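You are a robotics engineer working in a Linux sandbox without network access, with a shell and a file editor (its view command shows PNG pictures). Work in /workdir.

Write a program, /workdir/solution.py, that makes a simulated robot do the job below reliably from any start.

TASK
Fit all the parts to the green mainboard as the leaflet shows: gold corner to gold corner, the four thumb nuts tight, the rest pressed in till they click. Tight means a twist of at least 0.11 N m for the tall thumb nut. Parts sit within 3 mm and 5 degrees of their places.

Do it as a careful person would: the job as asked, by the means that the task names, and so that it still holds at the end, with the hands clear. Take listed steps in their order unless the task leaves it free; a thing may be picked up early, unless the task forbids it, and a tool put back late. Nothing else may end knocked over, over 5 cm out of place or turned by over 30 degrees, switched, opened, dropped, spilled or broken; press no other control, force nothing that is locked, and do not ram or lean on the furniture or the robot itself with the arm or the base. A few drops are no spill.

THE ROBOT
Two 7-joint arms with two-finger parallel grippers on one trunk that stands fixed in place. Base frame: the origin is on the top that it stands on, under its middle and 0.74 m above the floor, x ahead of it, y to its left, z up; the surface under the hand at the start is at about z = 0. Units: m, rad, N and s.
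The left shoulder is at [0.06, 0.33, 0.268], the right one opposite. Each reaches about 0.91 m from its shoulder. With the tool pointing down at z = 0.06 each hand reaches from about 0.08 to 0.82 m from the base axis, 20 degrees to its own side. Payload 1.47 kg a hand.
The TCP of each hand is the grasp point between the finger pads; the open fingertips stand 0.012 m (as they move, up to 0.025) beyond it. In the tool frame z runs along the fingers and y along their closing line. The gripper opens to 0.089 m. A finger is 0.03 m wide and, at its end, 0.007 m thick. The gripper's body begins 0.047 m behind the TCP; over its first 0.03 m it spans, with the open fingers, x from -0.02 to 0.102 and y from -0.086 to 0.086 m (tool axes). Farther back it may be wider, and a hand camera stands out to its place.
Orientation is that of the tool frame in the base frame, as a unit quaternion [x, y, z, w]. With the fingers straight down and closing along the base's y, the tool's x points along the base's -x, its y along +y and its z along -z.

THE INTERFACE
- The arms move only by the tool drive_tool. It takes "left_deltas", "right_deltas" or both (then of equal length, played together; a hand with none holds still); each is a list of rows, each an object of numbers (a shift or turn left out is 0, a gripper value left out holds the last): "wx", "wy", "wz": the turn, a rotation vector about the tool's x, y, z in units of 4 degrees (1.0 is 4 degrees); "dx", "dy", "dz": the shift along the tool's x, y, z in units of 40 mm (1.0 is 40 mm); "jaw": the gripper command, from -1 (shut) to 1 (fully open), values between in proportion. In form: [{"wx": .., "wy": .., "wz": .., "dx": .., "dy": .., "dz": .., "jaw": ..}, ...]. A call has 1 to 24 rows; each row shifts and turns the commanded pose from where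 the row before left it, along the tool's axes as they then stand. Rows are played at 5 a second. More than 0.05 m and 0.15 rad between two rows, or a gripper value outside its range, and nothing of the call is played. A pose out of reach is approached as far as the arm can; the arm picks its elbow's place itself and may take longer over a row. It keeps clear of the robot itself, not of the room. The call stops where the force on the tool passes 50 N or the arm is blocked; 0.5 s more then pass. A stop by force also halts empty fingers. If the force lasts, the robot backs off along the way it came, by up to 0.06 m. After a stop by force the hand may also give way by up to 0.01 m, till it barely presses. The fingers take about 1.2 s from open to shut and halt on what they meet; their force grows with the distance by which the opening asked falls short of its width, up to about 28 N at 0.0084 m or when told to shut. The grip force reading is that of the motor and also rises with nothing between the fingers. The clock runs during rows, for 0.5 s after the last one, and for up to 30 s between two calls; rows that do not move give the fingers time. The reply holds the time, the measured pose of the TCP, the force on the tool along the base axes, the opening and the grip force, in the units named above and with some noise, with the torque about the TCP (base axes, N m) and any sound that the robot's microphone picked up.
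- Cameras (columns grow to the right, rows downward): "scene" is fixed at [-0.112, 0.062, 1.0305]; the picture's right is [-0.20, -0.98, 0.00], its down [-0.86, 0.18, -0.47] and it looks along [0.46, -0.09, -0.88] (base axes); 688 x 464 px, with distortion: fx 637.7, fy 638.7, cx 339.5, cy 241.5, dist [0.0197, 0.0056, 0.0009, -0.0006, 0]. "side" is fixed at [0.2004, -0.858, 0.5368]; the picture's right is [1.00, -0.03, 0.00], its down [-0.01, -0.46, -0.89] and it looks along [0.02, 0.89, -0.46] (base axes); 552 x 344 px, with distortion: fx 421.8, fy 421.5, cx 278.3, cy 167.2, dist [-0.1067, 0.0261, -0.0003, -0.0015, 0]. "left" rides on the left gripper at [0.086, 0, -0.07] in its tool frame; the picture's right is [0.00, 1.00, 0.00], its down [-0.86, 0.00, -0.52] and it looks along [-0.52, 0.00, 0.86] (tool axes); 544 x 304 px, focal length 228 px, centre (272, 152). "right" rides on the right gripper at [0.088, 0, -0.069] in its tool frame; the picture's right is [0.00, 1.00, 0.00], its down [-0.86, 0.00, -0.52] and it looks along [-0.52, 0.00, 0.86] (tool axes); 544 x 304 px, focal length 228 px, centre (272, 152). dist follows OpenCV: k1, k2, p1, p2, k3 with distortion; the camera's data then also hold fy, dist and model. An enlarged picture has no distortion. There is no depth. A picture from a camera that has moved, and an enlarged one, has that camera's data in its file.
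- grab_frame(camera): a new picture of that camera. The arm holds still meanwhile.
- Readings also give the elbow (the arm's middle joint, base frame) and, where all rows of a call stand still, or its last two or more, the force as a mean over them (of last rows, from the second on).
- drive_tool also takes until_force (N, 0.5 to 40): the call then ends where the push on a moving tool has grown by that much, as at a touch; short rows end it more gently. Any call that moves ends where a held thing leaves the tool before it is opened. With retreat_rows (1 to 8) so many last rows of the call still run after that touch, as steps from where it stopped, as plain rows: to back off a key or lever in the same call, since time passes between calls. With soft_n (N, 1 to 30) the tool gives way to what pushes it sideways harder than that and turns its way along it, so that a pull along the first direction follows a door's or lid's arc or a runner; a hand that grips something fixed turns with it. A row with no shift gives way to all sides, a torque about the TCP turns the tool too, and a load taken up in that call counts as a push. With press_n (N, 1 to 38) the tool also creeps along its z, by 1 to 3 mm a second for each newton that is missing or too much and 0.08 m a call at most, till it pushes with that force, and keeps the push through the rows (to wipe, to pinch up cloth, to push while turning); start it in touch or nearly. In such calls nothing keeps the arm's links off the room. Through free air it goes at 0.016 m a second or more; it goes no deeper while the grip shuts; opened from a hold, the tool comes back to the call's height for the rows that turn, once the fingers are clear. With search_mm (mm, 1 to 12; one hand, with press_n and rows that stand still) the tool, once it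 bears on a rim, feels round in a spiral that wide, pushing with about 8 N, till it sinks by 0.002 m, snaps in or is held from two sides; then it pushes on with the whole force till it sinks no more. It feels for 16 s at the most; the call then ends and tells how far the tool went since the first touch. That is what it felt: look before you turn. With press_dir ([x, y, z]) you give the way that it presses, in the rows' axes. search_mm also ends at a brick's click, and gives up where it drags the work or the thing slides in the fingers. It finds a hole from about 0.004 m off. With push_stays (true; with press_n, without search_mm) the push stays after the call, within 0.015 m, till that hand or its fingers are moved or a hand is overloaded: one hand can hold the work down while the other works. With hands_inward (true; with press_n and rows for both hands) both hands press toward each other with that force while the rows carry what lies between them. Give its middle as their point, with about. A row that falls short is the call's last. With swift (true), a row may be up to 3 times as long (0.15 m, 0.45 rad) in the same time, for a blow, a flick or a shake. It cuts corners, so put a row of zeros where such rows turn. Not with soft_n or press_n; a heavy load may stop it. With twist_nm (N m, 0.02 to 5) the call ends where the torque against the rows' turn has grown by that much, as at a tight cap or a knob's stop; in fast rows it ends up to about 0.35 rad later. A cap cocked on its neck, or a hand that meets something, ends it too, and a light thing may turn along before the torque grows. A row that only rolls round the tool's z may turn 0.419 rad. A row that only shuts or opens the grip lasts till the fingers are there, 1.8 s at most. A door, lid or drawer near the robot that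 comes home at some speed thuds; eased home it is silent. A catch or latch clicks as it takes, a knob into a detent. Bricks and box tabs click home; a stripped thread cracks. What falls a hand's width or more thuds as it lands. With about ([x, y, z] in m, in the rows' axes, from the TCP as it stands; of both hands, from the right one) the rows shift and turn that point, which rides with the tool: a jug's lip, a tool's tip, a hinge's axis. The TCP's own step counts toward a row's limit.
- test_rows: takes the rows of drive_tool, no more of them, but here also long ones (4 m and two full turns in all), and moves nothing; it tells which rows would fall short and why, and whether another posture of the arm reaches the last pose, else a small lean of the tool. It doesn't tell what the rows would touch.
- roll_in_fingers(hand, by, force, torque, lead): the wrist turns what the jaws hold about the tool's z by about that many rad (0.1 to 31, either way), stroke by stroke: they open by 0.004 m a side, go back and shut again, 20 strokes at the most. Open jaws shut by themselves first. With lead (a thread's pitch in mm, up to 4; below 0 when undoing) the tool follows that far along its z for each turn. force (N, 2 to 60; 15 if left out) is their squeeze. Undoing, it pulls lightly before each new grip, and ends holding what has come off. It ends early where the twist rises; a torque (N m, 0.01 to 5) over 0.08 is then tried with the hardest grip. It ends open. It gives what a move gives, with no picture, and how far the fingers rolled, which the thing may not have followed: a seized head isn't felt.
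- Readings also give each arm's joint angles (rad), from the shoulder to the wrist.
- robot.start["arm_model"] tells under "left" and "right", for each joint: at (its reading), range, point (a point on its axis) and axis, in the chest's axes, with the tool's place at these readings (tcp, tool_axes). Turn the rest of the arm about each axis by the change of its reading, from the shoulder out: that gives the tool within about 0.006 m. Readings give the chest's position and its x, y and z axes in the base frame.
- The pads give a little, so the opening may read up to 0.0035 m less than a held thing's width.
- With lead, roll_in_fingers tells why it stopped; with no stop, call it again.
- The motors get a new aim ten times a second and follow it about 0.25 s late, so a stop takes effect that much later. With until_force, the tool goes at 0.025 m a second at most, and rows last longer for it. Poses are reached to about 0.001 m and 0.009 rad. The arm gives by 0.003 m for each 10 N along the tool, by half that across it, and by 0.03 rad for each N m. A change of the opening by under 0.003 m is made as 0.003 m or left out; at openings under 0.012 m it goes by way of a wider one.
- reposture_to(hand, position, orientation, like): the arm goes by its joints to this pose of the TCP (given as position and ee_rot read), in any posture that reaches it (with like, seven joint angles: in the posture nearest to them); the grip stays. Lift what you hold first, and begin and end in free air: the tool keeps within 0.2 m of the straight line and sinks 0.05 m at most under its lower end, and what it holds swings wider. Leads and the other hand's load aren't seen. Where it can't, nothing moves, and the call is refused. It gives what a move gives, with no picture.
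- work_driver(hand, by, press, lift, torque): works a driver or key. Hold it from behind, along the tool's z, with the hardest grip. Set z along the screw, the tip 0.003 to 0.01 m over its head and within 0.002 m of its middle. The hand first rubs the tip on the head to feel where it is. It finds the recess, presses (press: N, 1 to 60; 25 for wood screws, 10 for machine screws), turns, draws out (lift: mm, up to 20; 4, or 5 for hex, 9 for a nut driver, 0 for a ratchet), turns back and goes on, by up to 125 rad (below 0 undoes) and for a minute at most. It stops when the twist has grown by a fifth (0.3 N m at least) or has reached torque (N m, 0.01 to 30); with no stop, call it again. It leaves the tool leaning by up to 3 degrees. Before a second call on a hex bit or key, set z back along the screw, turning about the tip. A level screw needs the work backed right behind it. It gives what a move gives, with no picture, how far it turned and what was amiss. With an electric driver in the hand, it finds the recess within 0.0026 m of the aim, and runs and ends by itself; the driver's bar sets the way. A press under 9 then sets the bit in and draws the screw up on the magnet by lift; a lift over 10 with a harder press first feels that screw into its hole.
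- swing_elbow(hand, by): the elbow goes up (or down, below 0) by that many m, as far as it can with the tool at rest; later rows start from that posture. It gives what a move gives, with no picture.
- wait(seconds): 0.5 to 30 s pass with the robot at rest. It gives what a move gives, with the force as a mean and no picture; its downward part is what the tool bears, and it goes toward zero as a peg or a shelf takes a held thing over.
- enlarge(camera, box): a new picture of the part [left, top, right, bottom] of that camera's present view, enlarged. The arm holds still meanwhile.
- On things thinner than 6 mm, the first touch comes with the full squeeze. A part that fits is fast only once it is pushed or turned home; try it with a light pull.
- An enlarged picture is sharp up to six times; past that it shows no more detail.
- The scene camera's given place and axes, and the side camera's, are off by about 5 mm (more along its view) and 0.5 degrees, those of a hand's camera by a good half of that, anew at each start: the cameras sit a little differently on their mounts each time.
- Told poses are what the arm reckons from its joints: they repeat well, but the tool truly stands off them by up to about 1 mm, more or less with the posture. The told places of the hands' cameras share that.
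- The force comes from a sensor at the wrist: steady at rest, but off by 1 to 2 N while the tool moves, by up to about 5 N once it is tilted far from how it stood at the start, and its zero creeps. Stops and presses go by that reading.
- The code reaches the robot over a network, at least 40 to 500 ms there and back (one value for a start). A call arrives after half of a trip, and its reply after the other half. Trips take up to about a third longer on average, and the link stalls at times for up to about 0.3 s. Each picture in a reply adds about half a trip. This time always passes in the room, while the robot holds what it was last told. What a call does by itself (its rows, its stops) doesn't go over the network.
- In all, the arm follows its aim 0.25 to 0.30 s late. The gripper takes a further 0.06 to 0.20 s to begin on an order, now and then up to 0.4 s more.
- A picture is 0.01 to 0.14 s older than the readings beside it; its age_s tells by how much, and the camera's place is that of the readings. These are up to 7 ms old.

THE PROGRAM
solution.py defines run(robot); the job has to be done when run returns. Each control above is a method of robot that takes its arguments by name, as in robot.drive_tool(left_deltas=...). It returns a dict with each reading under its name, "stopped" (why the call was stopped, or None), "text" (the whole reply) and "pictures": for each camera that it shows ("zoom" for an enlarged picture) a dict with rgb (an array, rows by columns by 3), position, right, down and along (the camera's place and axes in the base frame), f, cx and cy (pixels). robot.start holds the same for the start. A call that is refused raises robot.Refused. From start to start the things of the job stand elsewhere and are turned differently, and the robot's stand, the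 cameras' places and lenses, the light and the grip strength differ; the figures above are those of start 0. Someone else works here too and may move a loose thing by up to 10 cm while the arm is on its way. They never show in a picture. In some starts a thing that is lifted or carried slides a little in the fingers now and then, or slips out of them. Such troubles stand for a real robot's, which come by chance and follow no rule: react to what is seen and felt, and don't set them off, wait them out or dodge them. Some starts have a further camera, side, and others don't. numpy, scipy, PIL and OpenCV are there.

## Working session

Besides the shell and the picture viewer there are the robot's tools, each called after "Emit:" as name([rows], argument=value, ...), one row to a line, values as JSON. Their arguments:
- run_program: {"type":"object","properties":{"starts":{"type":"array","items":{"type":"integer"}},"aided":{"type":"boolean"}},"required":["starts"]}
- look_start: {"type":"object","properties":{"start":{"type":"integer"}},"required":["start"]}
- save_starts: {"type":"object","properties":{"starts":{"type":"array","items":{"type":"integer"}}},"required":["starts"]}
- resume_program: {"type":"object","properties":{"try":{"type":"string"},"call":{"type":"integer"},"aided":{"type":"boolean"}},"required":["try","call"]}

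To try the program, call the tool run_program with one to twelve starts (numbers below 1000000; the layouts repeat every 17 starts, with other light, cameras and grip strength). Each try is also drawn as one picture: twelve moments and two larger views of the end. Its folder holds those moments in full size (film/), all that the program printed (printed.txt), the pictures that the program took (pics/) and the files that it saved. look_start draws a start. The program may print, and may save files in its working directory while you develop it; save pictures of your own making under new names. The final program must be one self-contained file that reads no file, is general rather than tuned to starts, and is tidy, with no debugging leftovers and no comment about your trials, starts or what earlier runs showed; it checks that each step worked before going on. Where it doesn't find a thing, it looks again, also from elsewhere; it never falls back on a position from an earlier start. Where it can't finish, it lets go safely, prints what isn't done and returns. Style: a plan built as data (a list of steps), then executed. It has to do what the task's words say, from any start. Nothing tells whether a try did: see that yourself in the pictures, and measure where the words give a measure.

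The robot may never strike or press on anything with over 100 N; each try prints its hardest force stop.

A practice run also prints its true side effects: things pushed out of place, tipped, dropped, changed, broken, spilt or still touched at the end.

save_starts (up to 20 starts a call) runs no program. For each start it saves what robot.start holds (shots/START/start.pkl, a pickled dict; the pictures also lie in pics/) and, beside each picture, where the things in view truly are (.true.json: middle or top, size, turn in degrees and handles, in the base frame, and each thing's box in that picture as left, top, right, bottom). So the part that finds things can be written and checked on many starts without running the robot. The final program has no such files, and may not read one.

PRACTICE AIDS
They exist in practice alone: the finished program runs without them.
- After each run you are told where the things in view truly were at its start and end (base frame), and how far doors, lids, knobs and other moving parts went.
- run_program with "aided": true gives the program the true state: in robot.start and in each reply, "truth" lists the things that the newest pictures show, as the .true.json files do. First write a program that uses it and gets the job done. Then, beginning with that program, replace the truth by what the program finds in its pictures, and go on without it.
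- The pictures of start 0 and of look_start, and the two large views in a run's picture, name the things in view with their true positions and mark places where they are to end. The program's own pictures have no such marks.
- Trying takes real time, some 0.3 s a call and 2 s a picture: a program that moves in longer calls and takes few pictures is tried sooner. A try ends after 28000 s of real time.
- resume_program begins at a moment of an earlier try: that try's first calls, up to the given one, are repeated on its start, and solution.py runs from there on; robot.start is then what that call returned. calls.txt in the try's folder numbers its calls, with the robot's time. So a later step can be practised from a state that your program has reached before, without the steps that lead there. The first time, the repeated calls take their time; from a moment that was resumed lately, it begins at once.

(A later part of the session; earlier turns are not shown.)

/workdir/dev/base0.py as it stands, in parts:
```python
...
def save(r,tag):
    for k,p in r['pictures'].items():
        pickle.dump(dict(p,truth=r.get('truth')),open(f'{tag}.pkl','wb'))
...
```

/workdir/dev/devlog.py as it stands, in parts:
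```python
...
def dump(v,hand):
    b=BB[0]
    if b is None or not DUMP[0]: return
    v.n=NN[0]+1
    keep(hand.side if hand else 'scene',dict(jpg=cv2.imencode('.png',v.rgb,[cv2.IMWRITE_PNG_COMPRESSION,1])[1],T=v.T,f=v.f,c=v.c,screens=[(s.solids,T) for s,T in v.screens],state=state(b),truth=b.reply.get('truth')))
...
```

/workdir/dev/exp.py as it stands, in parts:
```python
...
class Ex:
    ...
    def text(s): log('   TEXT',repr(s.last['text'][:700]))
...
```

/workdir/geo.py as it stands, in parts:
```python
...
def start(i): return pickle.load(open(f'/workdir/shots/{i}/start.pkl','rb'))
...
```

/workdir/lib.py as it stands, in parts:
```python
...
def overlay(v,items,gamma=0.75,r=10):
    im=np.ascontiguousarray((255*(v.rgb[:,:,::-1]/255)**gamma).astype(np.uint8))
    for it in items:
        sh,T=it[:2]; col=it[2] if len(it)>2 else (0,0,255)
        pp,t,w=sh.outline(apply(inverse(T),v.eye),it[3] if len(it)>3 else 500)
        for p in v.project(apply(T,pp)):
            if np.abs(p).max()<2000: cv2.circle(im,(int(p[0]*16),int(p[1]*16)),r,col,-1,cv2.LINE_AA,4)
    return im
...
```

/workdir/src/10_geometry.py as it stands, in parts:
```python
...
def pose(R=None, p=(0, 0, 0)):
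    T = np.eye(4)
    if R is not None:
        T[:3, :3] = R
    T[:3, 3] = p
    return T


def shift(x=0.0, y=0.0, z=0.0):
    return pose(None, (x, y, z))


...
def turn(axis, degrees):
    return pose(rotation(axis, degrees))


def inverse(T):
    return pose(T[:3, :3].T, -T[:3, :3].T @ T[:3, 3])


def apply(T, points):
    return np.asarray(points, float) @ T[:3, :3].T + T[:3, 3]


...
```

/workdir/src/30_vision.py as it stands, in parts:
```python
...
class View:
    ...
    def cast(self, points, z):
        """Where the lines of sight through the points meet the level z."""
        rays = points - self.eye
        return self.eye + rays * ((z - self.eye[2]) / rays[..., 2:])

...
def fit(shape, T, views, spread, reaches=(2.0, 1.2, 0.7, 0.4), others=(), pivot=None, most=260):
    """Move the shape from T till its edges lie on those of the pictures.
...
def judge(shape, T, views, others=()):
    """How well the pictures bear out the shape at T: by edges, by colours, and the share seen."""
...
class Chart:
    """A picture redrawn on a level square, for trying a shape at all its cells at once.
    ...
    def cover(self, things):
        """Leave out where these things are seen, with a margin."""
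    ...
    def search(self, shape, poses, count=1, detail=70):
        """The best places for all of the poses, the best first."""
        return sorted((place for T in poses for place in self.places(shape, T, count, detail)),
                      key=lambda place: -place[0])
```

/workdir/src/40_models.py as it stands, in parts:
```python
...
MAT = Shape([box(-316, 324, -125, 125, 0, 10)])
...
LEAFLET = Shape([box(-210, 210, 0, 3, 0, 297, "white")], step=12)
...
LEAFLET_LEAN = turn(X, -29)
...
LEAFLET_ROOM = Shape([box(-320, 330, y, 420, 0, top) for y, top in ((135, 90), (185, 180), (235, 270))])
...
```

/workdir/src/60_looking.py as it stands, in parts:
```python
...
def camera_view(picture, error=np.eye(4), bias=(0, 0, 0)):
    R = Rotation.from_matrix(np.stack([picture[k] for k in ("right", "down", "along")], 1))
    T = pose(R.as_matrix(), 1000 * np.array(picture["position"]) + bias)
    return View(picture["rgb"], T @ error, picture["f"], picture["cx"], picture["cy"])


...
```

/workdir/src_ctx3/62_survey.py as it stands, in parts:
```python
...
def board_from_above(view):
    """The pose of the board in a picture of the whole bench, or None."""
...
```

```bash
cd /workdir; cat > t_leaf2.py <<'E'
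from lib import *
import json
from PIL import Image
def load(f):
    d=json.load(open(f[:-4]+'.json')); d['rgb']=np.array(Image.open(f).convert('RGB')); return camera_view(d)
def scene_pics(run):
    out=[]
    for f in sorted(glob.glob(f'runs/{run}/pics/*_zoom.png'),key=lambda f:int(os.path.basename(f).split('_')[0]))[:12]:
        d=json.load(open(f[:-4]+'.json'))
        if d['position'][2]>0.8 and d['f']<900: out.append(f)
    return out
if __name__=='__main__':
    ims=[]
    for f in scene_pics('026_start117'):
        view=load(f); board=board_from_above(view)
        if board is None: print(f,'no board'); continue
        chart = Chart(view, apply(board, (0, 260, 120)), 330, 3.0).cover([(MAT, board)])
        stances = [board @ shift(0, 190) @ turn(Z, a) @ LEAFLET_LEAN for a in range(-20, 21, 2)]
        fits=[]
        for sc, T in chart.search(LEAFLET, stances, 2, detail=160)[:12]:
            foot = view.cast(T[:3, 3], 0)
            fits.append(fit(LEAFLET, pose(T[:3, :3], foot), [view], (10, 10, 0.1, 0.7, 0.1, 3),(4, 3, 2, 1.5), pivot=pose(board[:3, :3], foot)))
        best = max(fits, key=lambda T: judge(LEAFLET, T, [view])[0])
        print(f,np.array(judge(LEAFLET,best,[view])),(inverse(board)@best)[:3,3], np.array([judge(LEAFLET,T,[view])[0] for T in fits]))
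        ims.append(overlay(view,[(LEAFLET,best),(LEAFLET_ROOM,board,(255,0,0),900)],r=14))
    cv2.imwrite('v/a.png',np.vstack([np.hstack(ims[:2]),np.hstack(ims[2:4])]))
E
python t_leaf2.py; python - <<'E'
import pickle,numpy as np
s,_=pickle.load(open('/workdir/runs/025_start100/state_17.pk','rb'))
print((np.linalg.inv(s['board'])@s['leaflet'][0]).round(2))
E
cat src/30_vision.py
```

```text
runs/026_start117/pics/006_zoom.png [0.38 0.68 1.  ] [  1.45 169.32   0.  ] [0.38 0.38 0.38 0.3  0.31 0.26 0.3  0.21 0.33 0.2  0.21 0.21]
runs/026_start117/pics/013_zoom.png [0.38 0.68 1.  ] [  1.38 169.3    0.  ] [0.38 0.38 0.38 0.29 0.32 0.26 0.21 0.29 0.33 0.22 0.21 0.22]
runs/026_start117/pics/015_zoom.png [0.38 0.67 1.  ] [  1.34 169.34   0.  ] [0.38 0.38 0.37 0.29 0.28 0.26 0.22 0.29 0.34 0.21 0.23 0.21]
runs/026_start117/pics/021_zoom.png [0.38 0.75 1.  ] [  1.2  169.31   0.  ] [0.38 0.38 0.37 0.31 0.29 0.2  0.19 0.25 0.3  0.21 0.2  0.17]
[[ 1.0000e+00 -7.0000e-02 -4.0000e-02  2.8700e+00]
 [ 8.0000e-02  8.5000e-01  5.2000e-01  1.7034e+02]
 [-0.0000e+00 -5.2000e-01  8.5000e-01  1.0000e-02]
 [ 0.0000e+00  0.0000e+00  0.0000e+00  1.0000e+00]]
# ---------------------------------------------------------------------------
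# Pictures, and fitting solid models to them
# ---------------------------------------------------------------------------

# For each colour: its hue and the tolerance on that, then its range of saturation and of brightness.
COLOURS = {
    "red": (357, 16, 0.42, 1.1, 0.06, 1.1), "orange": (24, 9, 0.45, 1.1, 0.20, 1.1),
    "copper": (21, 16, 0.22, 1.1, 0.08, 1.1), "gold": (40, 14, 0.26, 1.1, 0.13, 1.1),
    "yellow": (49, 9, 0.42, 1.1, 0.20, 1.1), "green": (135, 35, 0.20, 1.1, 0.06, 1.1),
    "blue": (218, 16, 0.46, 1.1, 0.06, 1.1), "purple": (263, 20, 0.31, 1.1, 0.12, 1.1),
    "white": (0, 360, -0.1, 0.22, 0.34, 1.1), "metal": (0, 360, -0.1, 0.24, 0.16, 1.1),
    "black": (0, 360, -0.1, 1.1, -0.1, 0.29)}
SQUARE = np.ones((3, 3), np.uint8)


def likeness(hsv, colour):
    """How well each pixel agrees with the named colour, from 0 to 1."""
    hue, tolerance, dull, vivid, dark, bright = COLOURS[colour]
    h, s, v = np.moveaxis(hsv, -1, 0)
    margins = ((tolerance - np.abs((h - hue + 180) % 360 - 180)) / 8, (s - dull) / 0.12,
               (vivid - s) / 0.12, (v - dark) / 0.1, (bright - v) / 0.1)
    return np.clip(0.5 + np.minimum.reduce(margins), 0, 1)


def slopes(rgb, blur):
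    """The colour gradients of a picture, scaled so that its grain stays under about 1."""
    tone = cv2.GaussianBlur((rgb.astype(np.float32) / 255) ** 0.75, (0, 0), blur)
    gx, gy = cv2.Sobel(tone, -1, 1, 0), cv2.Sobel(tone, -1, 0, 1)
    size = np.sqrt(dot(gx[::3, ::3], gx[::3, ::3]) + dot(gy[::3, ::3], gy[::3, ::3]))
    grain = 2.2 * np.percentile(np.r_[size[size > 0], 0], 30) + 0.012
    return gx / grain, gy / grain


def erased(gradients, strokes, width):
    """The gradients without their share across the strokes, each a pair of pixels."""
    gx, gy = gradients
    normals = np.zeros(gx.shape[:2] + (2,), np.float32)
    strokes = strokes[((strokes > 0) & (strokes < gx.shape[1::-1])).all((1, 2))]
    ways = unit(strokes[:, 1] - strokes[:, 0])
    for (a, b), (x, y) in zip(strokes.round().astype(int).tolist(), ways.tolist()):
        cv2.line(normals, a, b, (-y, x), round(width))
    nx, ny = normals[..., :1], normals[..., 1:]
    across = gx * nx + gy * ny
    return gx - across * nx, gy - across * ny


def sample(image, pixels):
    pixels = pixels.astype(np.float32)
    return cv2.remap(image, pixels[..., 0], pixels[..., 1], cv2.INTER_LINEAR)


def hidden(points, eye, things):
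    """Whether any of the posed shapes stands between each point and the eye."""
    result, middle = np.zeros(len(points), bool), points.mean(0)
    if things:
        sight = eye - middle
        towards = np.array([T[:3, :3] @ shape.centre + T[:3, 3] for shape, T in things]) - middle
        aside = towards - np.clip(towards @ sight / (sight @ sight), 0, 1)[:, None] * sight
        for (shape, T), room in zip(things, length(aside) - length(points - middle).max()):
            if room < shape.radius:
                result |= shape.hides((points - T[:3, 3]) @ T[:3, :3], (eye - T[:3, 3]) @ T[:3, :3])
    return result


class View:
    """A picture without distortion; T is its camera's pose (x right, y down, z ahead)."""

    def __init__(self, rgb, T, f, cx, cy):
        self.rgb, self.T, self.f, self.c = np.ascontiguousarray(rgb), T, f, np.array([cx, cy])
        self.size = np.array(rgb.shape[1::-1])
        self.screens, self.admits = [], None

    @property
    def eye(self):
        return self.T[:3, 3]

    @cached_property
    def slopes(self):
        return slopes(self.rgb, 1.1)

    @cached_property
    def hsv(self):
        return cv2.cvtColor(cv2.GaussianBlur(self.rgb.astype(np.float32) / 255, (0, 0), 1.0),
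                            cv2.COLOR_RGB2HSV)

    def project(self, points):
        q = (points - self.eye) @ self.T[:3, :3]
        return self.c + self.f * q[..., :2] / np.maximum(q[..., 2:], 1.0)

    def cast(self, points, z):
        """Where the lines of sight through the points meet the level z."""
        rays = points - self.eye
        return self.eye + rays * ((z - self.eye[2]) / rays[..., 2:])

    def scale(self, point):
        """Pixels for each mm at that point."""
        return self.f / max((point - self.eye) @ self.T[:3, 2], 1.0)

    def shows(self, points, others=()):
        """Whether each point is in the picture, and not behind a gripper or one of the others."""
        uv = self.project(points)
        seen = ((uv > 3) & (uv < self.size - 4)).all(-1)
        if self.admits:
            seen &= self.admits(points)
        if seen.any():
            lifted = (points + 1.5 * unit(self.eye - points))[seen]
            seen[seen] = ~hidden(lifted, self.eye, (*self.screens, *others))
        return seen

    def looks(self, points, colour):
        """How well the picture agrees with the colour at each point."""
        columns, rows = np.clip(self.project(points), 0, self.size - 1).round().astype(int).T
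        return likeness(self.hsv[rows, columns], colour)

    def edge_strength(self, pixels, normals):
        """How strong an edge with these normals is at these pixels (n by m by 2)."""
        gx, gy = (sample(g, pixels) for g in self.slopes)
        nx, ny = normals.astype(np.float32).T[:, :, None, None]
        across, along = gx * nx + gy * ny, gy * nx - gx * ny
        return length(across) - 1.2 * length(along)


class Tracing:
    """The edges of a shape that a picture should show, and where it does show edges."""

    def __init__(self, view, shape, T, others, most):
        local, tangent, weight = shape.outline(apply(inverse(T), view.eye), most)
        points = apply(T, local)
        self.view, self.scale = view, view.scale(apply(T, shape.centre))
        along = view.project(apply(T, local + tangent)) - view.project(points)
        weight = weight * np.minimum(length(along) / self.scale, 1)
        keep = view.shows(points, others) & (weight > 0.1)
        self.local, self.tangent, self.weight = local[keep], tangent[keep], weight[keep]
        self.whole = weight.sum() + 1e-9

    def match(self, T, reach):
        """For each point the best edge within reach: its offset, quality and plane of sight."""
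        view, sigma = self.view, max(reach * self.scale, 1.5)
        if not len(self.local):
            return np.zeros(0), np.zeros(0), np.zeros((0, 3))
        uv = view.project(apply(T, self.local))
        along = unit(view.project(apply(T, self.local + self.tangent)) - uv)
        normal = along[:, ::-1] * [-1, 1]
        stride = max(1.0, sigma / 6)
        n = int(np.ceil(2.2 * sigma / stride))
        steps = np.arange(-n, n + 1) * stride
        line = uv[:, None] + steps[:, None] * normal[:, None]
        g = sum(view.edge_strength(line + s * along[:, None], normal) for s in (-1.5, 1.5)) / 2
        inner = g[:, 1:-1]
        peak = (inner >= g[:, :-2]) & (inner > g[:, 2:]) & (inner > 0.7)
        worth = peak * np.sqrt(np.clip(inner, 0, 30)) * np.exp(-0.5 * (steps[1:-1] / sigma) ** 2)
        rows, best = np.arange(len(g)), worth.argmax(1) + 1
        a, b, c = g[rows, best - 1], g[rows, best], g[rows, best + 1]
        between = np.clip(0.5 * (a - c) / np.minimum(a - 2 * b + c, -1e-6), -0.5, 0.5)
        offset = steps[best] + stride * between
        quality = peak[rows, best - 1] * np.clip((b - 0.4) / 2.0, 0, 1)
        planes = unit(np.c_[view.f * normal, dot(view.c - uv, normal) - offset])
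        return offset, quality, planes @ view.T[:3, :3].T

    def agreement(self, T):
        """Each point's weight, as far as the point lies on an edge."""
        offset, quality, _ = self.match(T, 0.5)
        return self.weight * quality * np.exp(-0.5 * (offset / max(0.5 * self.scale, 1.1)) ** 2)

    def balance(self, T):
        """About 1 if the edges of all directions agree alike, less if only those of one do."""
        start, end = (self.view.project(apply(T, p)) for p in (self.local, self.local + self.tangent))
        along = unit(end - start)
        found, due = ((along.T * w) @ along / (w.sum() + 1e-9) + 0.04 * np.eye(2)
                      for w in (self.agreement(T), self.weight))
        return min(np.sqrt(np.linalg.det(found) / np.linalg.det(due)), 1.0)


def fit(shape, T, views, spread, reaches=(2.0, 1.2, 0.7, 0.4), others=(), pivot=None, most=260):
    """Move the shape from T till its edges lie on those of the pictures.

    Spread is how far it is likely to be off, in mm and degrees, along the pivot's axes.
    """
    pivot = pose(None, apply(T, shape.centre)) if pivot is None else pivot
    from_pivot, axes = inverse(pivot) @ T, pivot[:3, :3]
    stiffness = 1 / (np.asarray(spread) * np.repeat([1, np.pi / 180], 3)) ** 2
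    v, traced = np.zeros(6), np.full(6, np.inf)
    for reach in reaches:
        if np.abs((v - traced) * np.repeat([1, 50], 3)).max() > 3:
            tracings, traced = [Tracing(view, shape, T, others, most) for view in views], v
        matches = [tracing.match(T, reach) for tracing in tracings]
        for _ in range(2):
            H, g = np.diag(stiffness), stiffness * v
            for t, (_, quality, planes) in zip(tracings, matches):
                points = apply(T, t.local)
                miss = dot(points - t.view.eye, planes)
                J = np.c_[planes @ axes, np.cross(points - apply(pivot, v[:3]), planes) @ axes]
                noise = max(0.2, 0.5 / t.scale)
                w = 40 * t.weight * quality / t.whole / noise ** 2 / (1 + (2 * miss / reach) ** 2)
                H, g = H + (J.T * w) @ J, g + (J.T * w) @ miss
            v = v - np.linalg.solve(H, g)
            T = pivot @ step_pose(v) @ from_pivot
    return T


def roughness(shape, T, view, others):
    """The share of a finned shape's plain underside on which the picture shows edges."""
    if not shape.finned or unit(apply(inverse(T), view.eye))[2] > -0.3:
        return 0.0
    points = apply(T, lattice(np.linspace(-0.4, 0.4, 17), (-0.2, 0, 0.2), [0]) * shape.extent)
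    gx, gy = (sample(g, view.project(points)[None])[0] for g in view.slopes)
    return (np.clip(np.hypot(length(gx), length(gy)) - 1.5, 0, 1) * view.shows(points, others)).mean()


def judge(shape, T, views, others=()):
    """How well the pictures bear out the shape at T: by edges, by colours, and the share seen."""
    edges, colours, seen = np.zeros(2), np.zeros(2), 0.0
    for view in views:
        tracing = Tracing(view, shape, T, others, 300)
        edges += tracing.agreement(T).sum(), tracing.weight.sum() * (1 + roughness(shape, T, view, others))
        seen += tracing.weight.sum() / tracing.whole / len(views)
        points, names, weight = shape.patches(apply(inverse(T), view.eye), 150)
        points = apply(T, points)
        weight = weight * view.shows(points, others)
        for name in set(names):
            k = names == name
            colours += weight[k] @ view.looks(points[k], name), weight[k].sum()
    return edges[0] / (edges[1] + 1), colours[0] / (colours[1] + 0.5), seen


def merit(shape, T, views, others=()):
    """The judgement as one number: 0 for nothing there, 1 for a perfect match.

    A pose that would explain only a small patch of the pictures counts for less.
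    """
    edges, colours, seen = judge(shape, T, views, others)
    bulk = np.mean([shape.bulk(apply(inverse(T), view.eye)) for view in views])
    return edges * np.sqrt(colours) * min(1.0, seen / 0.6) * bulk


class Chart:
    """A picture redrawn on a level square, for trying a shape at all its cells at once.

    It leaves out the edges of the known things, and whatever it is told to cover.
    """

    def __init__(self, view, centre, half, pitch, known=()):
        self.view, self.centre, self.pitch = view, np.asarray(centre, float), pitch
        self.middle = int(half / pitch)
        x, y = np.meshgrid(*[np.arange(-self.middle, self.middle + 1) * pitch] * 2)
        grid = self.centre + np.stack([x, y, 0 * x], -1)
        blur = 0.4 * pitch * view.scale(self.centre) + 0.1
        self.rgb = sample(cv2.GaussianBlur(view.rgb, (0, 0), blur), view.project(grid))
        self.hsv = cv2.cvtColor(self.rgb.astype(np.float32) / 255, cv2.COLOR_RGB2HSV)
        self.strokes = np.vstack([np.zeros((0, 2, 3))] + [
            apply(T, shape.strokes(apply(inverse(T), view.eye))) for shape, T in known])
        gx, gy = erased(slopes(self.rgb, 0.6), self.offsets(self.strokes) + self.middle, 4 / pitch)
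        xx, xy, yy = dot(gx, gx), dot(gx, gy), dot(gy, gy)
        size = np.sqrt(xx + yy)
        self.angle = np.arctan2(2 * xy, xx - yy) / 2
        self.strength = np.clip((size - 1) / 4, 0, 1) * (size > 0.8 * cv2.dilate(size, SQUARE))
        self.ground = view.cast(grid[::2, ::2], 0)
        self.shown, self.covered = view.shows(self.ground), []
        self.cover([])

    def excerpt(self):
        """The picture without what the chart leaves out."""
        view = copy(self.view)
        view.admits = self.admits
        view.slopes = erased(view.slopes, view.project(self.strokes), 3 * view.scale(self.centre))
        return view

    def cover(self, things):
        """Leave out where these things are seen, with a margin."""
        new = [(shape, T) for shape, T in things if not any(shape is s and T is P for s, P in self.covered)]
        if new or not things:
            self.covered += new
            self.shown &= ~hidden(self.ground.reshape(-1, 3), self.view.eye, new).reshape(self.shown.shape)
            self.open = cv2.erode(cv2.resize(self.shown.astype(np.uint8), self.angle.shape), SQUARE,
                                  iterations=round(2.4 / self.pitch))
            self.layers = {}
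        return self

    def offsets(self, points):
        """How many cells from the middle the points are seen."""
        return (self.view.cast(points, self.centre[2]) - self.centre)[..., :2] / self.pitch

    def cells(self, points):
        return np.round(np.clip(self.offsets(points), -9999, 9999)).astype(np.int32)

    def admits(self, points):
        columns, rows = np.clip(self.cells(points) + self.middle, 0, 2 * self.middle).T
        return self.open[rows, columns] > 0

    def layer(self, key):
        """The evidence at each cell for a colour, or for an edge in one of eight directions."""
        if key not in self.layers:
            if key in COLOURS:
                layer = np.where(self.open, likeness(self.hsv, key), 0.2) - 0.5
            else:
                along = np.maximum(np.cos(2 * self.angle - key * np.pi / 4), 0) ** 2
                along = (along * self.strength * self.open).astype(np.float32)
                wide = cv2.dilate(along, SQUARE)
                layer = 0.3 * along + 0.7 * wide - 0.5 * cv2.blur(wide, (11, 11))
            self.layers[key] = layer.astype(np.float32)
        return self.layers[key]

    def total(self, cells, keys, weights):
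        """For each cell, the weighted sum of the keyed layers at these offsets from it."""
        n = len(self.open)
        result = np.zeros((n, n), np.float32)
        weights = weights / (weights.sum() + 1e-9)
        for (x, y), key, w in zip(cells.tolist(), keys.tolist(), weights.tolist()):
            if max(abs(x), abs(y)) < n:
                to = result[max(-y, 0):n - max(y, 0), max(-x, 0):n - max(x, 0)]
                layer = self.layer(key)[max(y, 0):n + min(y, 0), max(x, 0):n + min(x, 0)]
                cv2.scaleAdd(layer, w, to, to)
        return result

    def places(self, shape, T, count=1, detail=70):
        """Slide the shape over the level from T; the scores and poses of its best places."""
        eye, level = apply(inverse(T), self.view.eye), self.centre[2]
        local, tangent, weight = shape.outline(eye, detail)
        a, b = (self.view.cast(apply(T, p), level) for p in (local, local + tangent))
        across = np.round(np.arctan2((b - a)[:, 0], (a - b)[:, 1]) * 8 / np.pi).astype(int) % 8
        weight = weight * np.minimum(length(b - a), 1)
        score = self.total(self.cells(a), across, weight)
        points, names, weight = shape.patches(eye, detail // 2)
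        score += 0.5 * self.total(self.cells(apply(T, points)), names, weight)
        score *= shape.bulk(eye)
        depth = (apply(T, shape.centre) - self.view.eye)[2] / (level - self.view.eye[2])
        found = []
        for _ in range(count):
            _, best, _, cell = cv2.minMaxLoc(score)
            found.append((best, shift(*(np.array(cell) - self.middle) * self.pitch * depth) @ T))
            cv2.circle(score, cell, int(0.3 * shape.radius / self.pitch), -1, -1)
        return found

    def search(self, shape, poses, count=1, detail=70):
        """The best places for all of the poses, the best first."""
        return sorted((place for T in poses for place in self.places(shape, T, count, detail)),
                      key=lambda place: -place[0])
```

View /workdir/v/a.png

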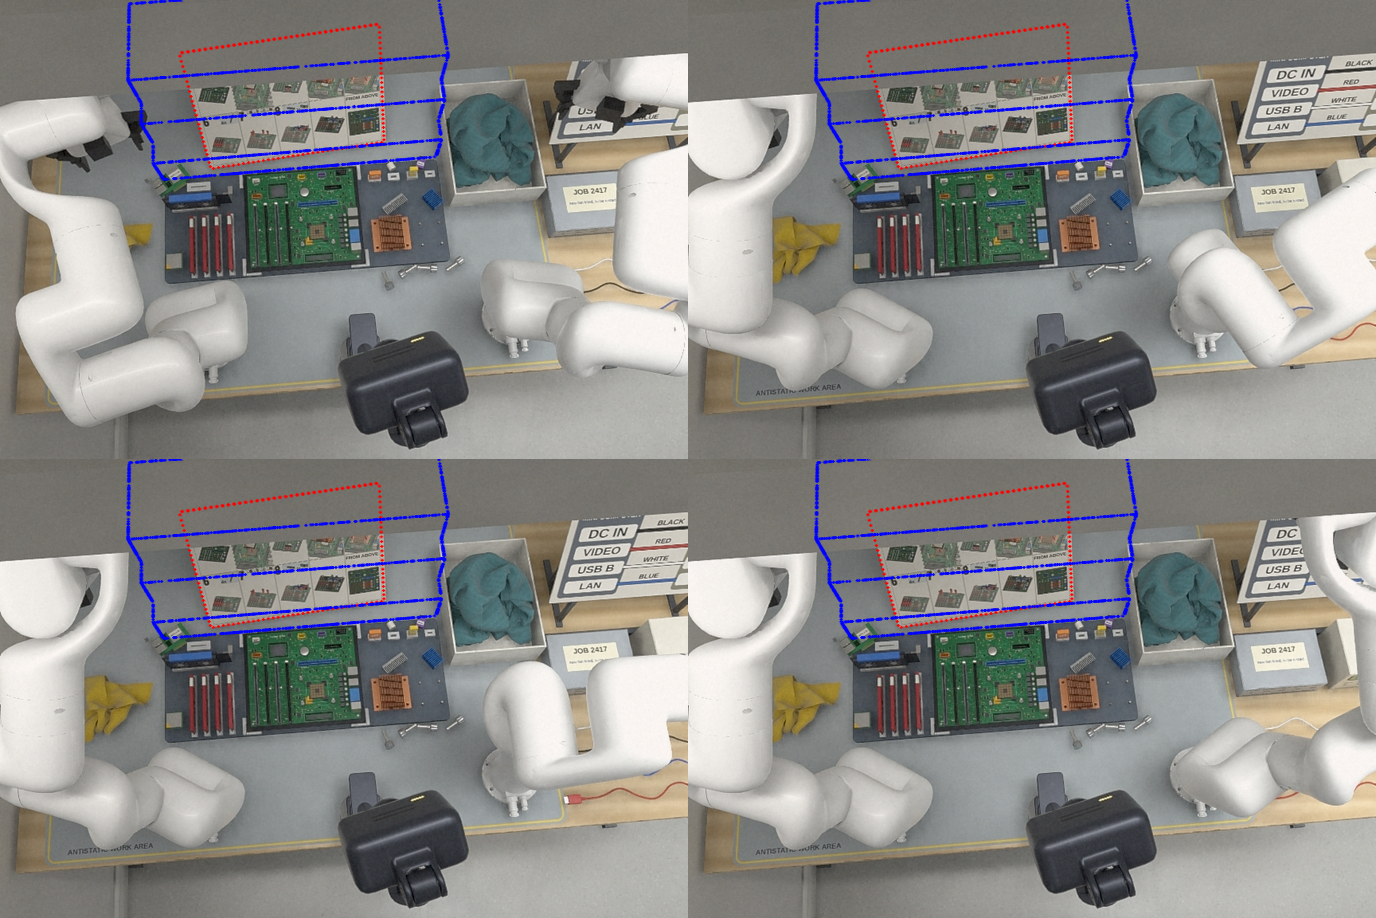

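```bash
cd /workdir; python - <<'E'
from PIL import Image, ImageDraw
import glob,os,json
fs=[f'runs/025_start{s}/pics/000_scene.png' for s in range(100,110)]+[f'runs/026_start{s}/pics/000_scene.png' for s in range(110,120)]
W=Image.new('RGB',(1600,4*220))
for i,f in enumerate(fs):
    if not os.path.exists(f): continue
    d=json.load(open(f[:-4]+'.json')); print(f[5:17],d['position'],d['along'],d['f'])
    im=Image.open(f).convert('RGB'); im.thumbnail((320,220)); ImageDraw.Draw(im).text((3,3),f[14:17],fill=(255,255,0)); W.paste(im,((i%5)*320,(i//5)*220))
W.save('v/a.png')
E
ls shots | wc -l; ls runs | wc -l; df -h /workdir | tail -1
```

```text
025_start100 [-0.14, 0.0271, 1.015] [0.4515, 0.0249, -0.8919] 637.7
025_start101 [-0.059, 0.0484, 1.1023] [0.2996, -0.0673, -0.9517] 620.0
025_start102 [-0.0495, 0.0927, 1.0405] [0.2873, -0.161, -0.9442] 637.7
025_start103 [-0.0884, -0.0992, 1.0274] [0.2664, 0.0492, -0.9626] 489.5
025_start104 [0.0091, -0.1389, 1.0418] [0.2104, 0.1389, -0.9677] 569.5
025_start105 [-0.1924, -0.3044, 1.346] [0.3285, 0.2233, -0.9177] 637.7
025_start106 [-0.0055, 0.1735, 1.0114] [0.3344, -0.1156, -0.9353] 637.7
025_start107 [-0.0391, 0.0848, 1.0069] [0.2649, -0.1135, -0.9576] 468.9
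025_start108 [-0.0554, 0.099, 1.0474] [0.2149, -0.0819, -0.9732] 594.2
025_start109 [0.2212, -0.0151, 1.0587] [-0.0195, -0.0093, -0.9998] 513.5
026_start110 [-0.1142, 0.068, 1.0239] [0.4605, -0.1117, -0.8806] 637.7
026_start111 [0.0425, -0.0211, 1.0258] [0.1396, 0.0441, -0.9892] 434.3
026_start112 [0.0699, -0.0409, 0.9967] [0.2162, -0.0178, -0.9762] 582.3
026_start113 [0.0333, 0.1266, 1.0791] [0.2049, -0.1464, -0.9678] 637.7
026_start114 [-0.0988, 0.1417, 1.0182] [0.395, -0.2081, -0.8948] 561.5
026_start115 [-0.0698, -0.0985, 1.0159] [0.2729, 0.0716, -0.9594] 490.2
026_start116 [-0.0065, -0.1399, 1.0491] [0.243, 0.1047, -0.9644] 548.8
026_start117 [-0.1625, 0.0645, 1.3826] [0.3085, -0.0252, -0.9509] 637.7
026_start118 [0.1072, 0.0147, 1.051] [0.1142, -0.0097, -0.9934] 519.7
026_start119 [0.0163, -0.0905, 1.0351] [0.1823, 0.0554, -0.9817] 462.8
17
123
/dev/vda        252G   14G   69G  17% /
```

View /workdir/v/a.png

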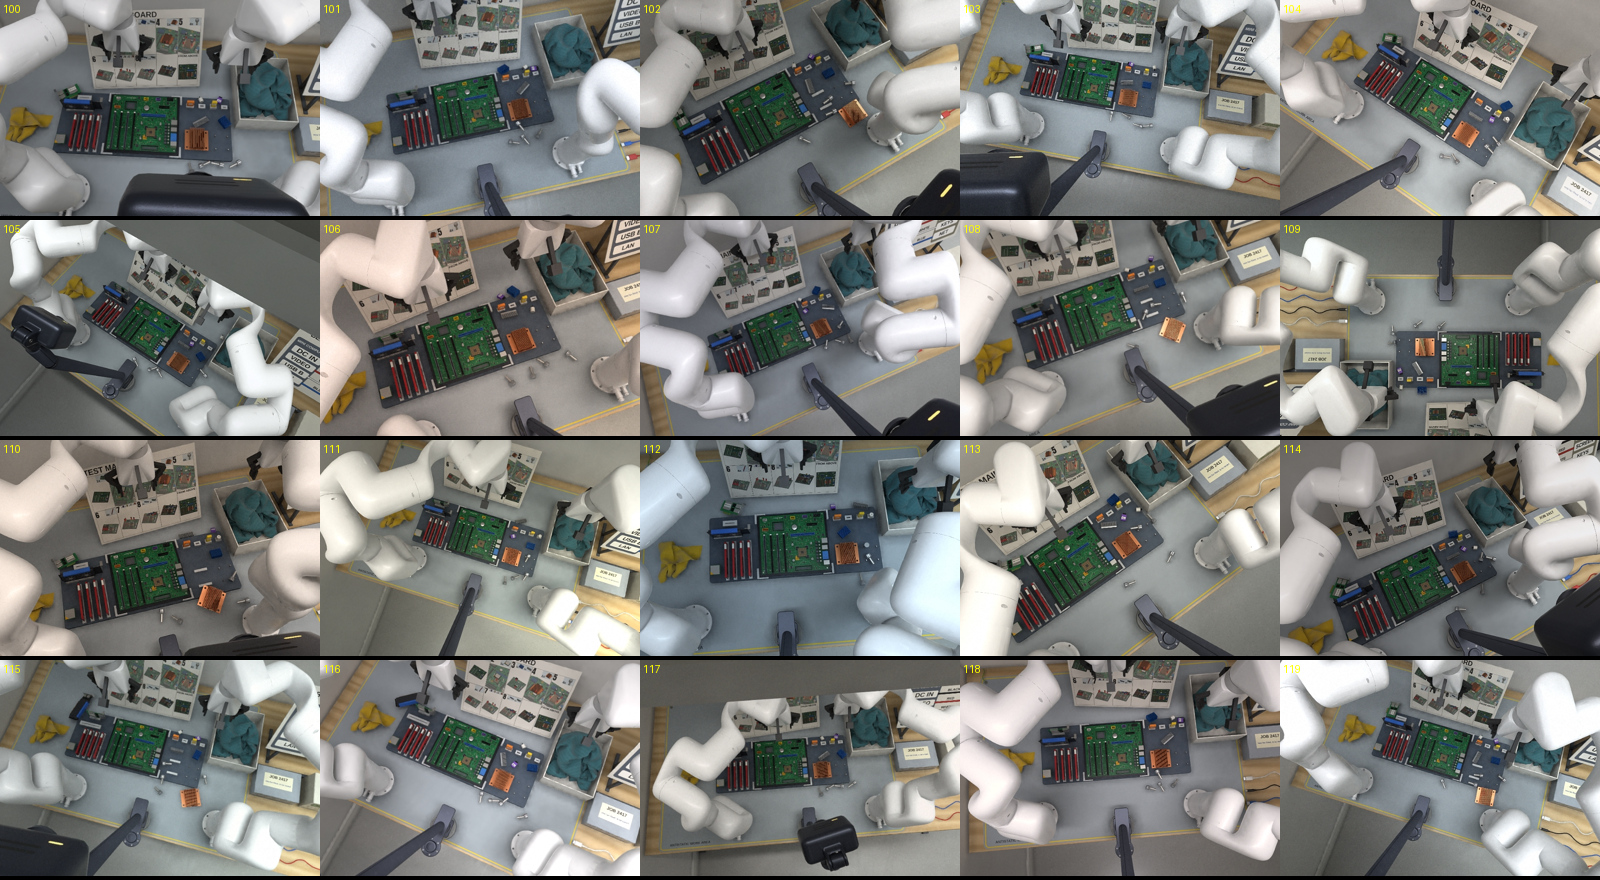

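```bash
cd /workdir
for s in 111 110; do echo == $s; awk '{c=substr($4,1,1); if($4=="roll_in_fingers")c="R"; if(NR%40==1)printf "\n%4d %5d ",$1,$2; printf "%s",c}' runs/026_start$s/calls.txt; echo; done
```

```text
== 111

   1     1 ddrrererererererrerererererrrerreeeeeeee
  41    88 rerrrerrerrereredrrrrreddddrrreeddeedddd
  81   152 ddddeedrrddddreerrrerereredrrreddddrrree
 121   214 ddeeddddddddddeerrerereredredddddrreedee
 161   282 ddddrrrrrrreeddeeddddddddddeerrrrrerrrer
 201   343 eredrrrrreddddrrrrreeddeeddddeerrrerrrer
 241   417 erredreddddrrrrrrrrrrrrrrrrrrrrrrrrrrrrr
 281   534 rrrrrrrrrrrrrrrrrrrrrrrrrrrrrrrrrrrrrrrr
 321   683 rrrrrrrrrrrrrrrrrrrrrddddrrrrrrrrrrerere
 361   782 drrrrreddddrrreeddeedddeeddddddddeedrrrd
 401   903 RRRRdreerrrrerrrerrerreredrredddddrrrrrr
 441  1112 eedeeddddrrrreeddeeddddeedrrdRRRRdreerrr
 481  1332 rerrrerereredredddddrrreedeeddddrrrreedd
 521  1404 eedddddddeedrrrdRRRRdreerrrrerrrereredrr
 561  1630 rrreddddrdrrrrrreedeeddddrrrrrrreeddeedd
 601  1700 ddddddeeddddddddeedrrrdRRRRdreerrrrerrre
 641  1917 reredreddddrreeddeeddddddddddeerrrrrerrr
 681  1991 ereredrreddddrreeddeeddddddeerrrrerrrere
 721  2064 redrredddrereredreddddrrreeddeedddddddde
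 761  2145 errrrerrererredrrrreddddrreeddeedddddddd
 801  2218 ddeerrrrerrrereredredddddrreedeeddddrrrr
 841  2292 reeddeeddddddddeerrrrrerrereredreddddrrr
 881  2356 eeddeeddddddddeerrrrerrereredrredddddrrr
 921  2424 rreerrrrrreeddeedddddddddeerrrrrerrrerer
 961  2487 edreddddrrreeddeedddddddddeerrrrerrererr
1001  2553 edrrrrrreddddrrrrrrreeddeeddddddddddeerr
1041  2628 rrerrereredreddddrrrreeddeedddddeerrrr
== 110

   1     1 ddrrererererererrererererereeeeeeeeererr
  41    92 errrerrerrererereredrrreddddrrreeddeeddd
  81   167 deedrrddddreerrerereredrreddddrrreeddeed
 121   234 dddddeerrrerereredredddddrreedeeddddrrrr
 161   305 rreeddeeddddddddeerrrrerereredrrreddddrr
 201   374 reeddeeddddddeerrrerrereredreddddrrreedd
 241   448 eeddddddeedrrrrdRRRRdreerrrerrererredrre
 281   682 ddddrrreeddeeddddddddeedrrrdRRRRdreerrre
 321   900 rrereredredddddrreedeeddddrrrrreeddeeddd
 361   962 dddddeedrrdRRRRdreerrerererredrrredddrer
 401  1189 erredrredddddrrererrrerredrredddddrrrere
 441  1277 rrerredrrredddddrrrererererrereeeeeeeeer
 481  1353 errererererrereeeeeeeeererrerrerereredre
 521  1418 dddrrrereredrreddddrrerereredrrredddddrr
 561  1489 rererrerredrdedddddrrrrrreedeeddddrrrrrr
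 601  1570 eeddeeddddeedrrrdRRRRdreerrrerrereredred
 641  1808 dddrrreeddeedddddddddeerrrerrereredrredd
 681  1884 ddrreeddeeddddddeerrrerrereredreddddrree
 721  1957 ddeeddddddddddeerrrerereredrrreddddrreed
 761  2022 deeddddddeerrrerereredrredddrerereredred
 801  2101 dddrrddddrrereredrrredddddrreedeeddddrrr
 841  2176 rrreeddeeddddddddeerrrerereredreddddrrre
 881  2239 eddeedddddeerrerereredredddddrrrreerrrre
 921  2304 eddeedddddddddeeddrrrddddrrrrrereredredd
 961  2383 dddrreedeeddddrdrreerrrrreeddeedddddeerr
1001  2444 rerereredreddddrrreeddeedddddeerrrererer
1041  2509 edrreddddrrreeddeeddddddddddeerrererered
1081  2579 redddddrrreedeeddddrrrrreeddeedddddeerr
```

View /workdir/runs/026_start111/film.png

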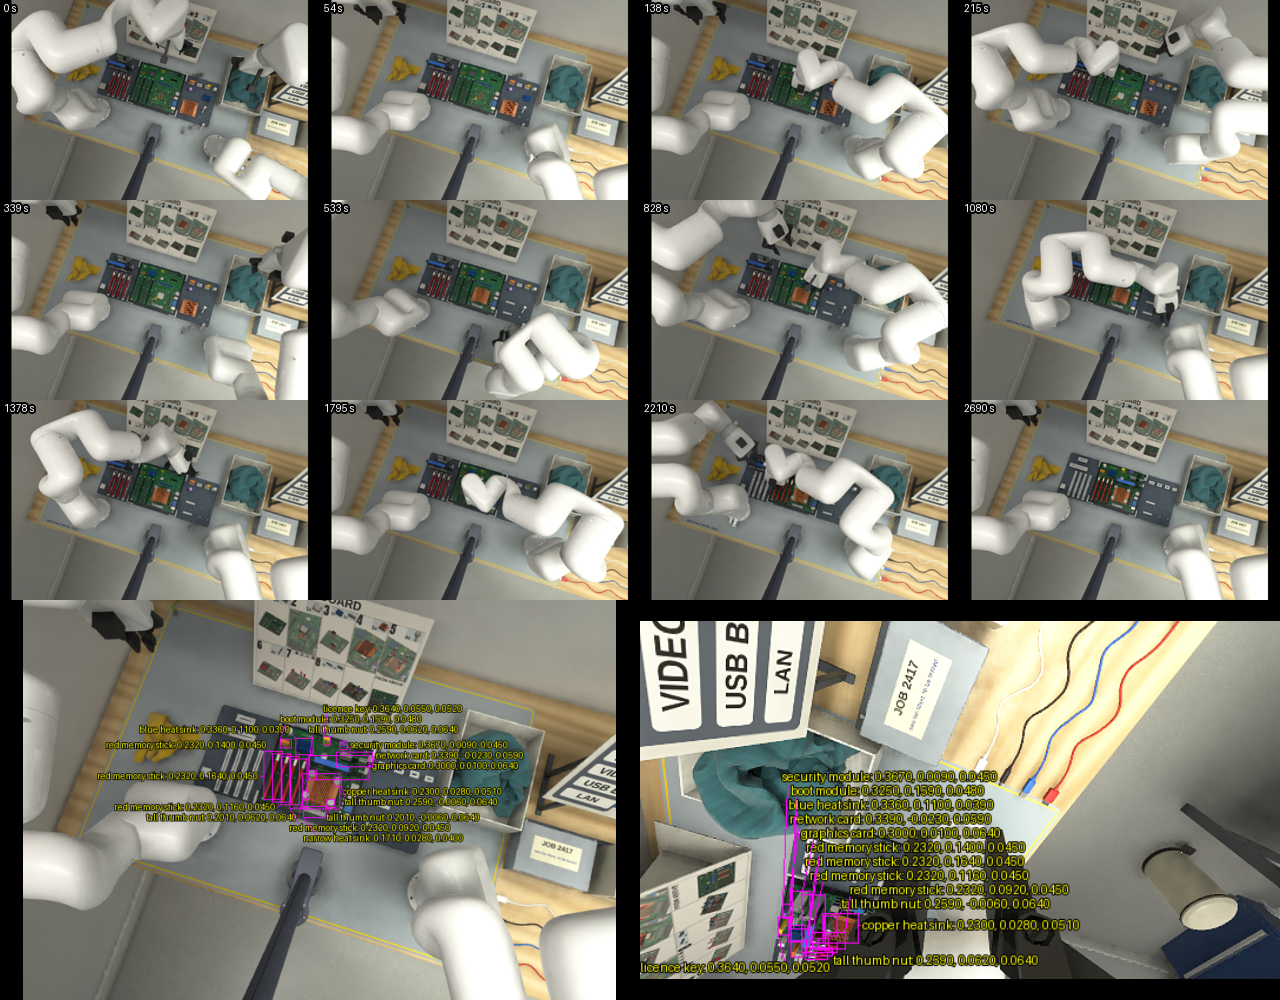

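```bash
cd /workdir; cat > solution.py <<'E'
import pickle
def run(robot):
    s={k:v for k,v in robot.start.items() if k!='pictures'}
    pickle.dump(s,open('moment.pk','wb'))
    print({k:s[k] for k in s if 'joint' in k or 'position' in k or 'width' in k})
E
cat > sheet.py <<'E'
import sys,glob,os,json
from PIL import Image, ImageDraw
run,a,b=sys.argv[1],int(sys.argv[2]),int(sys.argv[3]); cols=int(sys.argv[4]) if len(sys.argv)>4 else 5
fs=sorted(glob.glob(f'/workdir/runs/{run}/pics/*_zoom.png'),key=lambda f:int(os.path.basename(f).split('_')[0]))
sel=[f for f in fs if a<=int(os.path.basename(f).split('_')[0])<=b]
w=1600//cols; h=int(w*0.6)
W=Image.new('RGB',(1600,h*((len(sel)+cols-1)//cols)))
for i,f in enumerate(sel):
    im=Image.open(f).convert('RGB'); im.thumbnail((w,h)); ImageDraw.Draw(im).text((3,3),os.path.basename(f)[:4],fill=(255,255,0)); W.paste(im,((i%cols)*w,(i//cols)*h))
W.save('/workdir/v/a.png'); print(len(sel))
E
ls runs/026_start110/pics | grep png | sort -n | awk -F_ '{printf "%s ",$1}' | head -c 1500
```

```text
000 000 000 000 006 009 011 014 016 019 023 025 028 030 033 035 036 037 039 040 041 042 043 044 047 051 056 060 064 066 069 071 073 079 089 090 093 094 100 101 112 113 116 118 121 123 128 137 138 141 142 150 151 156 158 160 163 166 175 176 178 179 192 193 196 197 207 208 213 215 217 220 225 234 235 238 239 247 248 252 256 258 260 264 272 273 276 277 285 286 302 303 307 310 312 315 320 328 329 332 333 343 344 358 359 364 367 369 371 374 382 383 385 386 397 398 401 402 411 412 425 426 429 431 434 437 442 447 449 452 456 465 467 471 474 478 487 489 492 496 501 510 512 514 516 519 521 522 523 524 525 526 527 528 529 532 535 537 539 541 544 546 547 548 549 550 551 552 553 554 556 559 562 564 566 568 571 579 581 583 587 594 596 598 600 605 614 616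 619 623 627 640 641 643 644 655 656 659 660 666 667 680 681 685 688 690 692 695 704 705 708 709 719 720 724 727 729 731 735 742 743 746 747 755 756 760 763 765 767 770 777 778 781 782 793 794 798 800 802 804 810 817 818 821 822 829 830 834 836 838 840 844 849 851 853 855 858 872 874 876 881 889 890 892 893 904 905 908 909 918 919 923 925 927 929 933 941 942 945 946 952 953 956 958 960 962 965 975 976 981 982 985 986 996 997 1013 1015 1017 1020 1028 1029 1031 1032 1041 1042 1048 1049 1052 1053 1059 1060 1064 1066 1068 1070 1073 1082 1083 1086 1087 1093 1094 1098 1100 1102 1104 1108 1116 1117 1120 1121 1132 1133 1136 1138 1140 1142 1145 1155 1156 1158 1159 1169 1170 1173 1174 1180 1181 
```

Emit:
resume_program(try="026_start111", call=254)

```text
start 111: the program ran to its end; ended at 451 s after 0 calls; force stops 0; side effects: rig nut4 is still touched; picture: runs/027_start111/film.png
truly, at the start (base frame, m): copper heat sink middle [0.215, -0.138, 0.027], turned -90.0 degrees; new processor middle [0.19, 0.349, 0.024], turned -90.0 degrees; tall thumb nut middle [0.229, -0.215, 0.02], turned -104.0 degrees; tall thumb nut middle [0.121, -0.185, 0.009], turned -54.0 degrees; tall thumb nut middle [0.139, -0.23, 0.02], turned -109.0 degrees; tall thumb nut middle [0.092, -0.141, 0.009], turned 8.0 degrees; red memory stick middle [0.222, 0.222, 0.028], turned -90.0 degrees; red memory stick middle [0.222, 0.25, 0.028], turned -90.0 degrees; red memory stick middle [0.222, 0.278, 0.028], turned -90.0 degrees; red memory stick middle [0.222, 0.306, 0.028], turned -90.0 degrees; graphics card middle [0.323, 0.29, 0.047], turned -90.0 degrees; network card middle [0.371, 0.286, 0.042], turned -90.0 degrees; narrow heat sink middle [0.409, -0.134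, 0.012], turned -61.0 degrees; blue heat sink middle [0.295, -0.214, 0.02], turned -90.0 degrees; boot module middle [0.355, -0.114, 0.031], turned -90.0 degrees; security module middle [0.317, -0.114, 0.015], turned 29.0 degrees
truly, at the end (base frame, m): copper heat sink middle [0.23, 0.028, 0.051], turned -90.0 degrees; tall thumb nut middle [0.229, -0.215, 0.02], turned -104.0 degrees; tall thumb nut middle [0.121, -0.185, 0.009], turned -54.0 degrees; tall thumb nut middle [0.139, -0.23, 0.02], turned -109.0 degrees; tall thumb nut middle [0.092, -0.14, 0.053], turned 29.0 degrees; red memory stick middle [0.222, 0.222, 0.028], turned -90.0 degrees; red memory stick middle [0.222, 0.25, 0.028], turned -90.0 degrees; red memory stick middle [0.222, 0.278, 0.028], turned -90.0 degrees; red memory stick middle [0.222, 0.306, 0.028], turned -90.0 degrees; graphics card middle [0.323, 0.29, 0.047], turned -90.0 degrees; network card middle [0.371, 0.286, 0.042], turned -90.0 degrees; narrow heat sink middle [0.171, 0.028, 0.04], turned 90.0 degrees; blue heat sink middle [0.336, 0.11, 0.039], turned 90.0 degrees; boot module middle [0.355, -0.114, 0.031], turned -90.0 degrees; security module middle [0.317, -0.114, 0.015], turned 29.0 degrees; licence key middle [0.355, -0.202, 0.034], turned -90.0 degrees
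{'left_position': [0.4301, 0.5206, 0.7485], 'left_grip_width': 0.0596, 'left_joint angles': [0.379, -0.492, -0.215, 1.555, 1.955, -0.747, -2.019], 'right_position': [0.0645, -0.1469, 0.0747], 'right_grip_width': 0.0196, 'right_joint angles': [1.058, 0.262, 1.398, 2.826, -0.899, 1.494, -3.016], 'chest position': [-0.0, 0.0, 0.268]}
```

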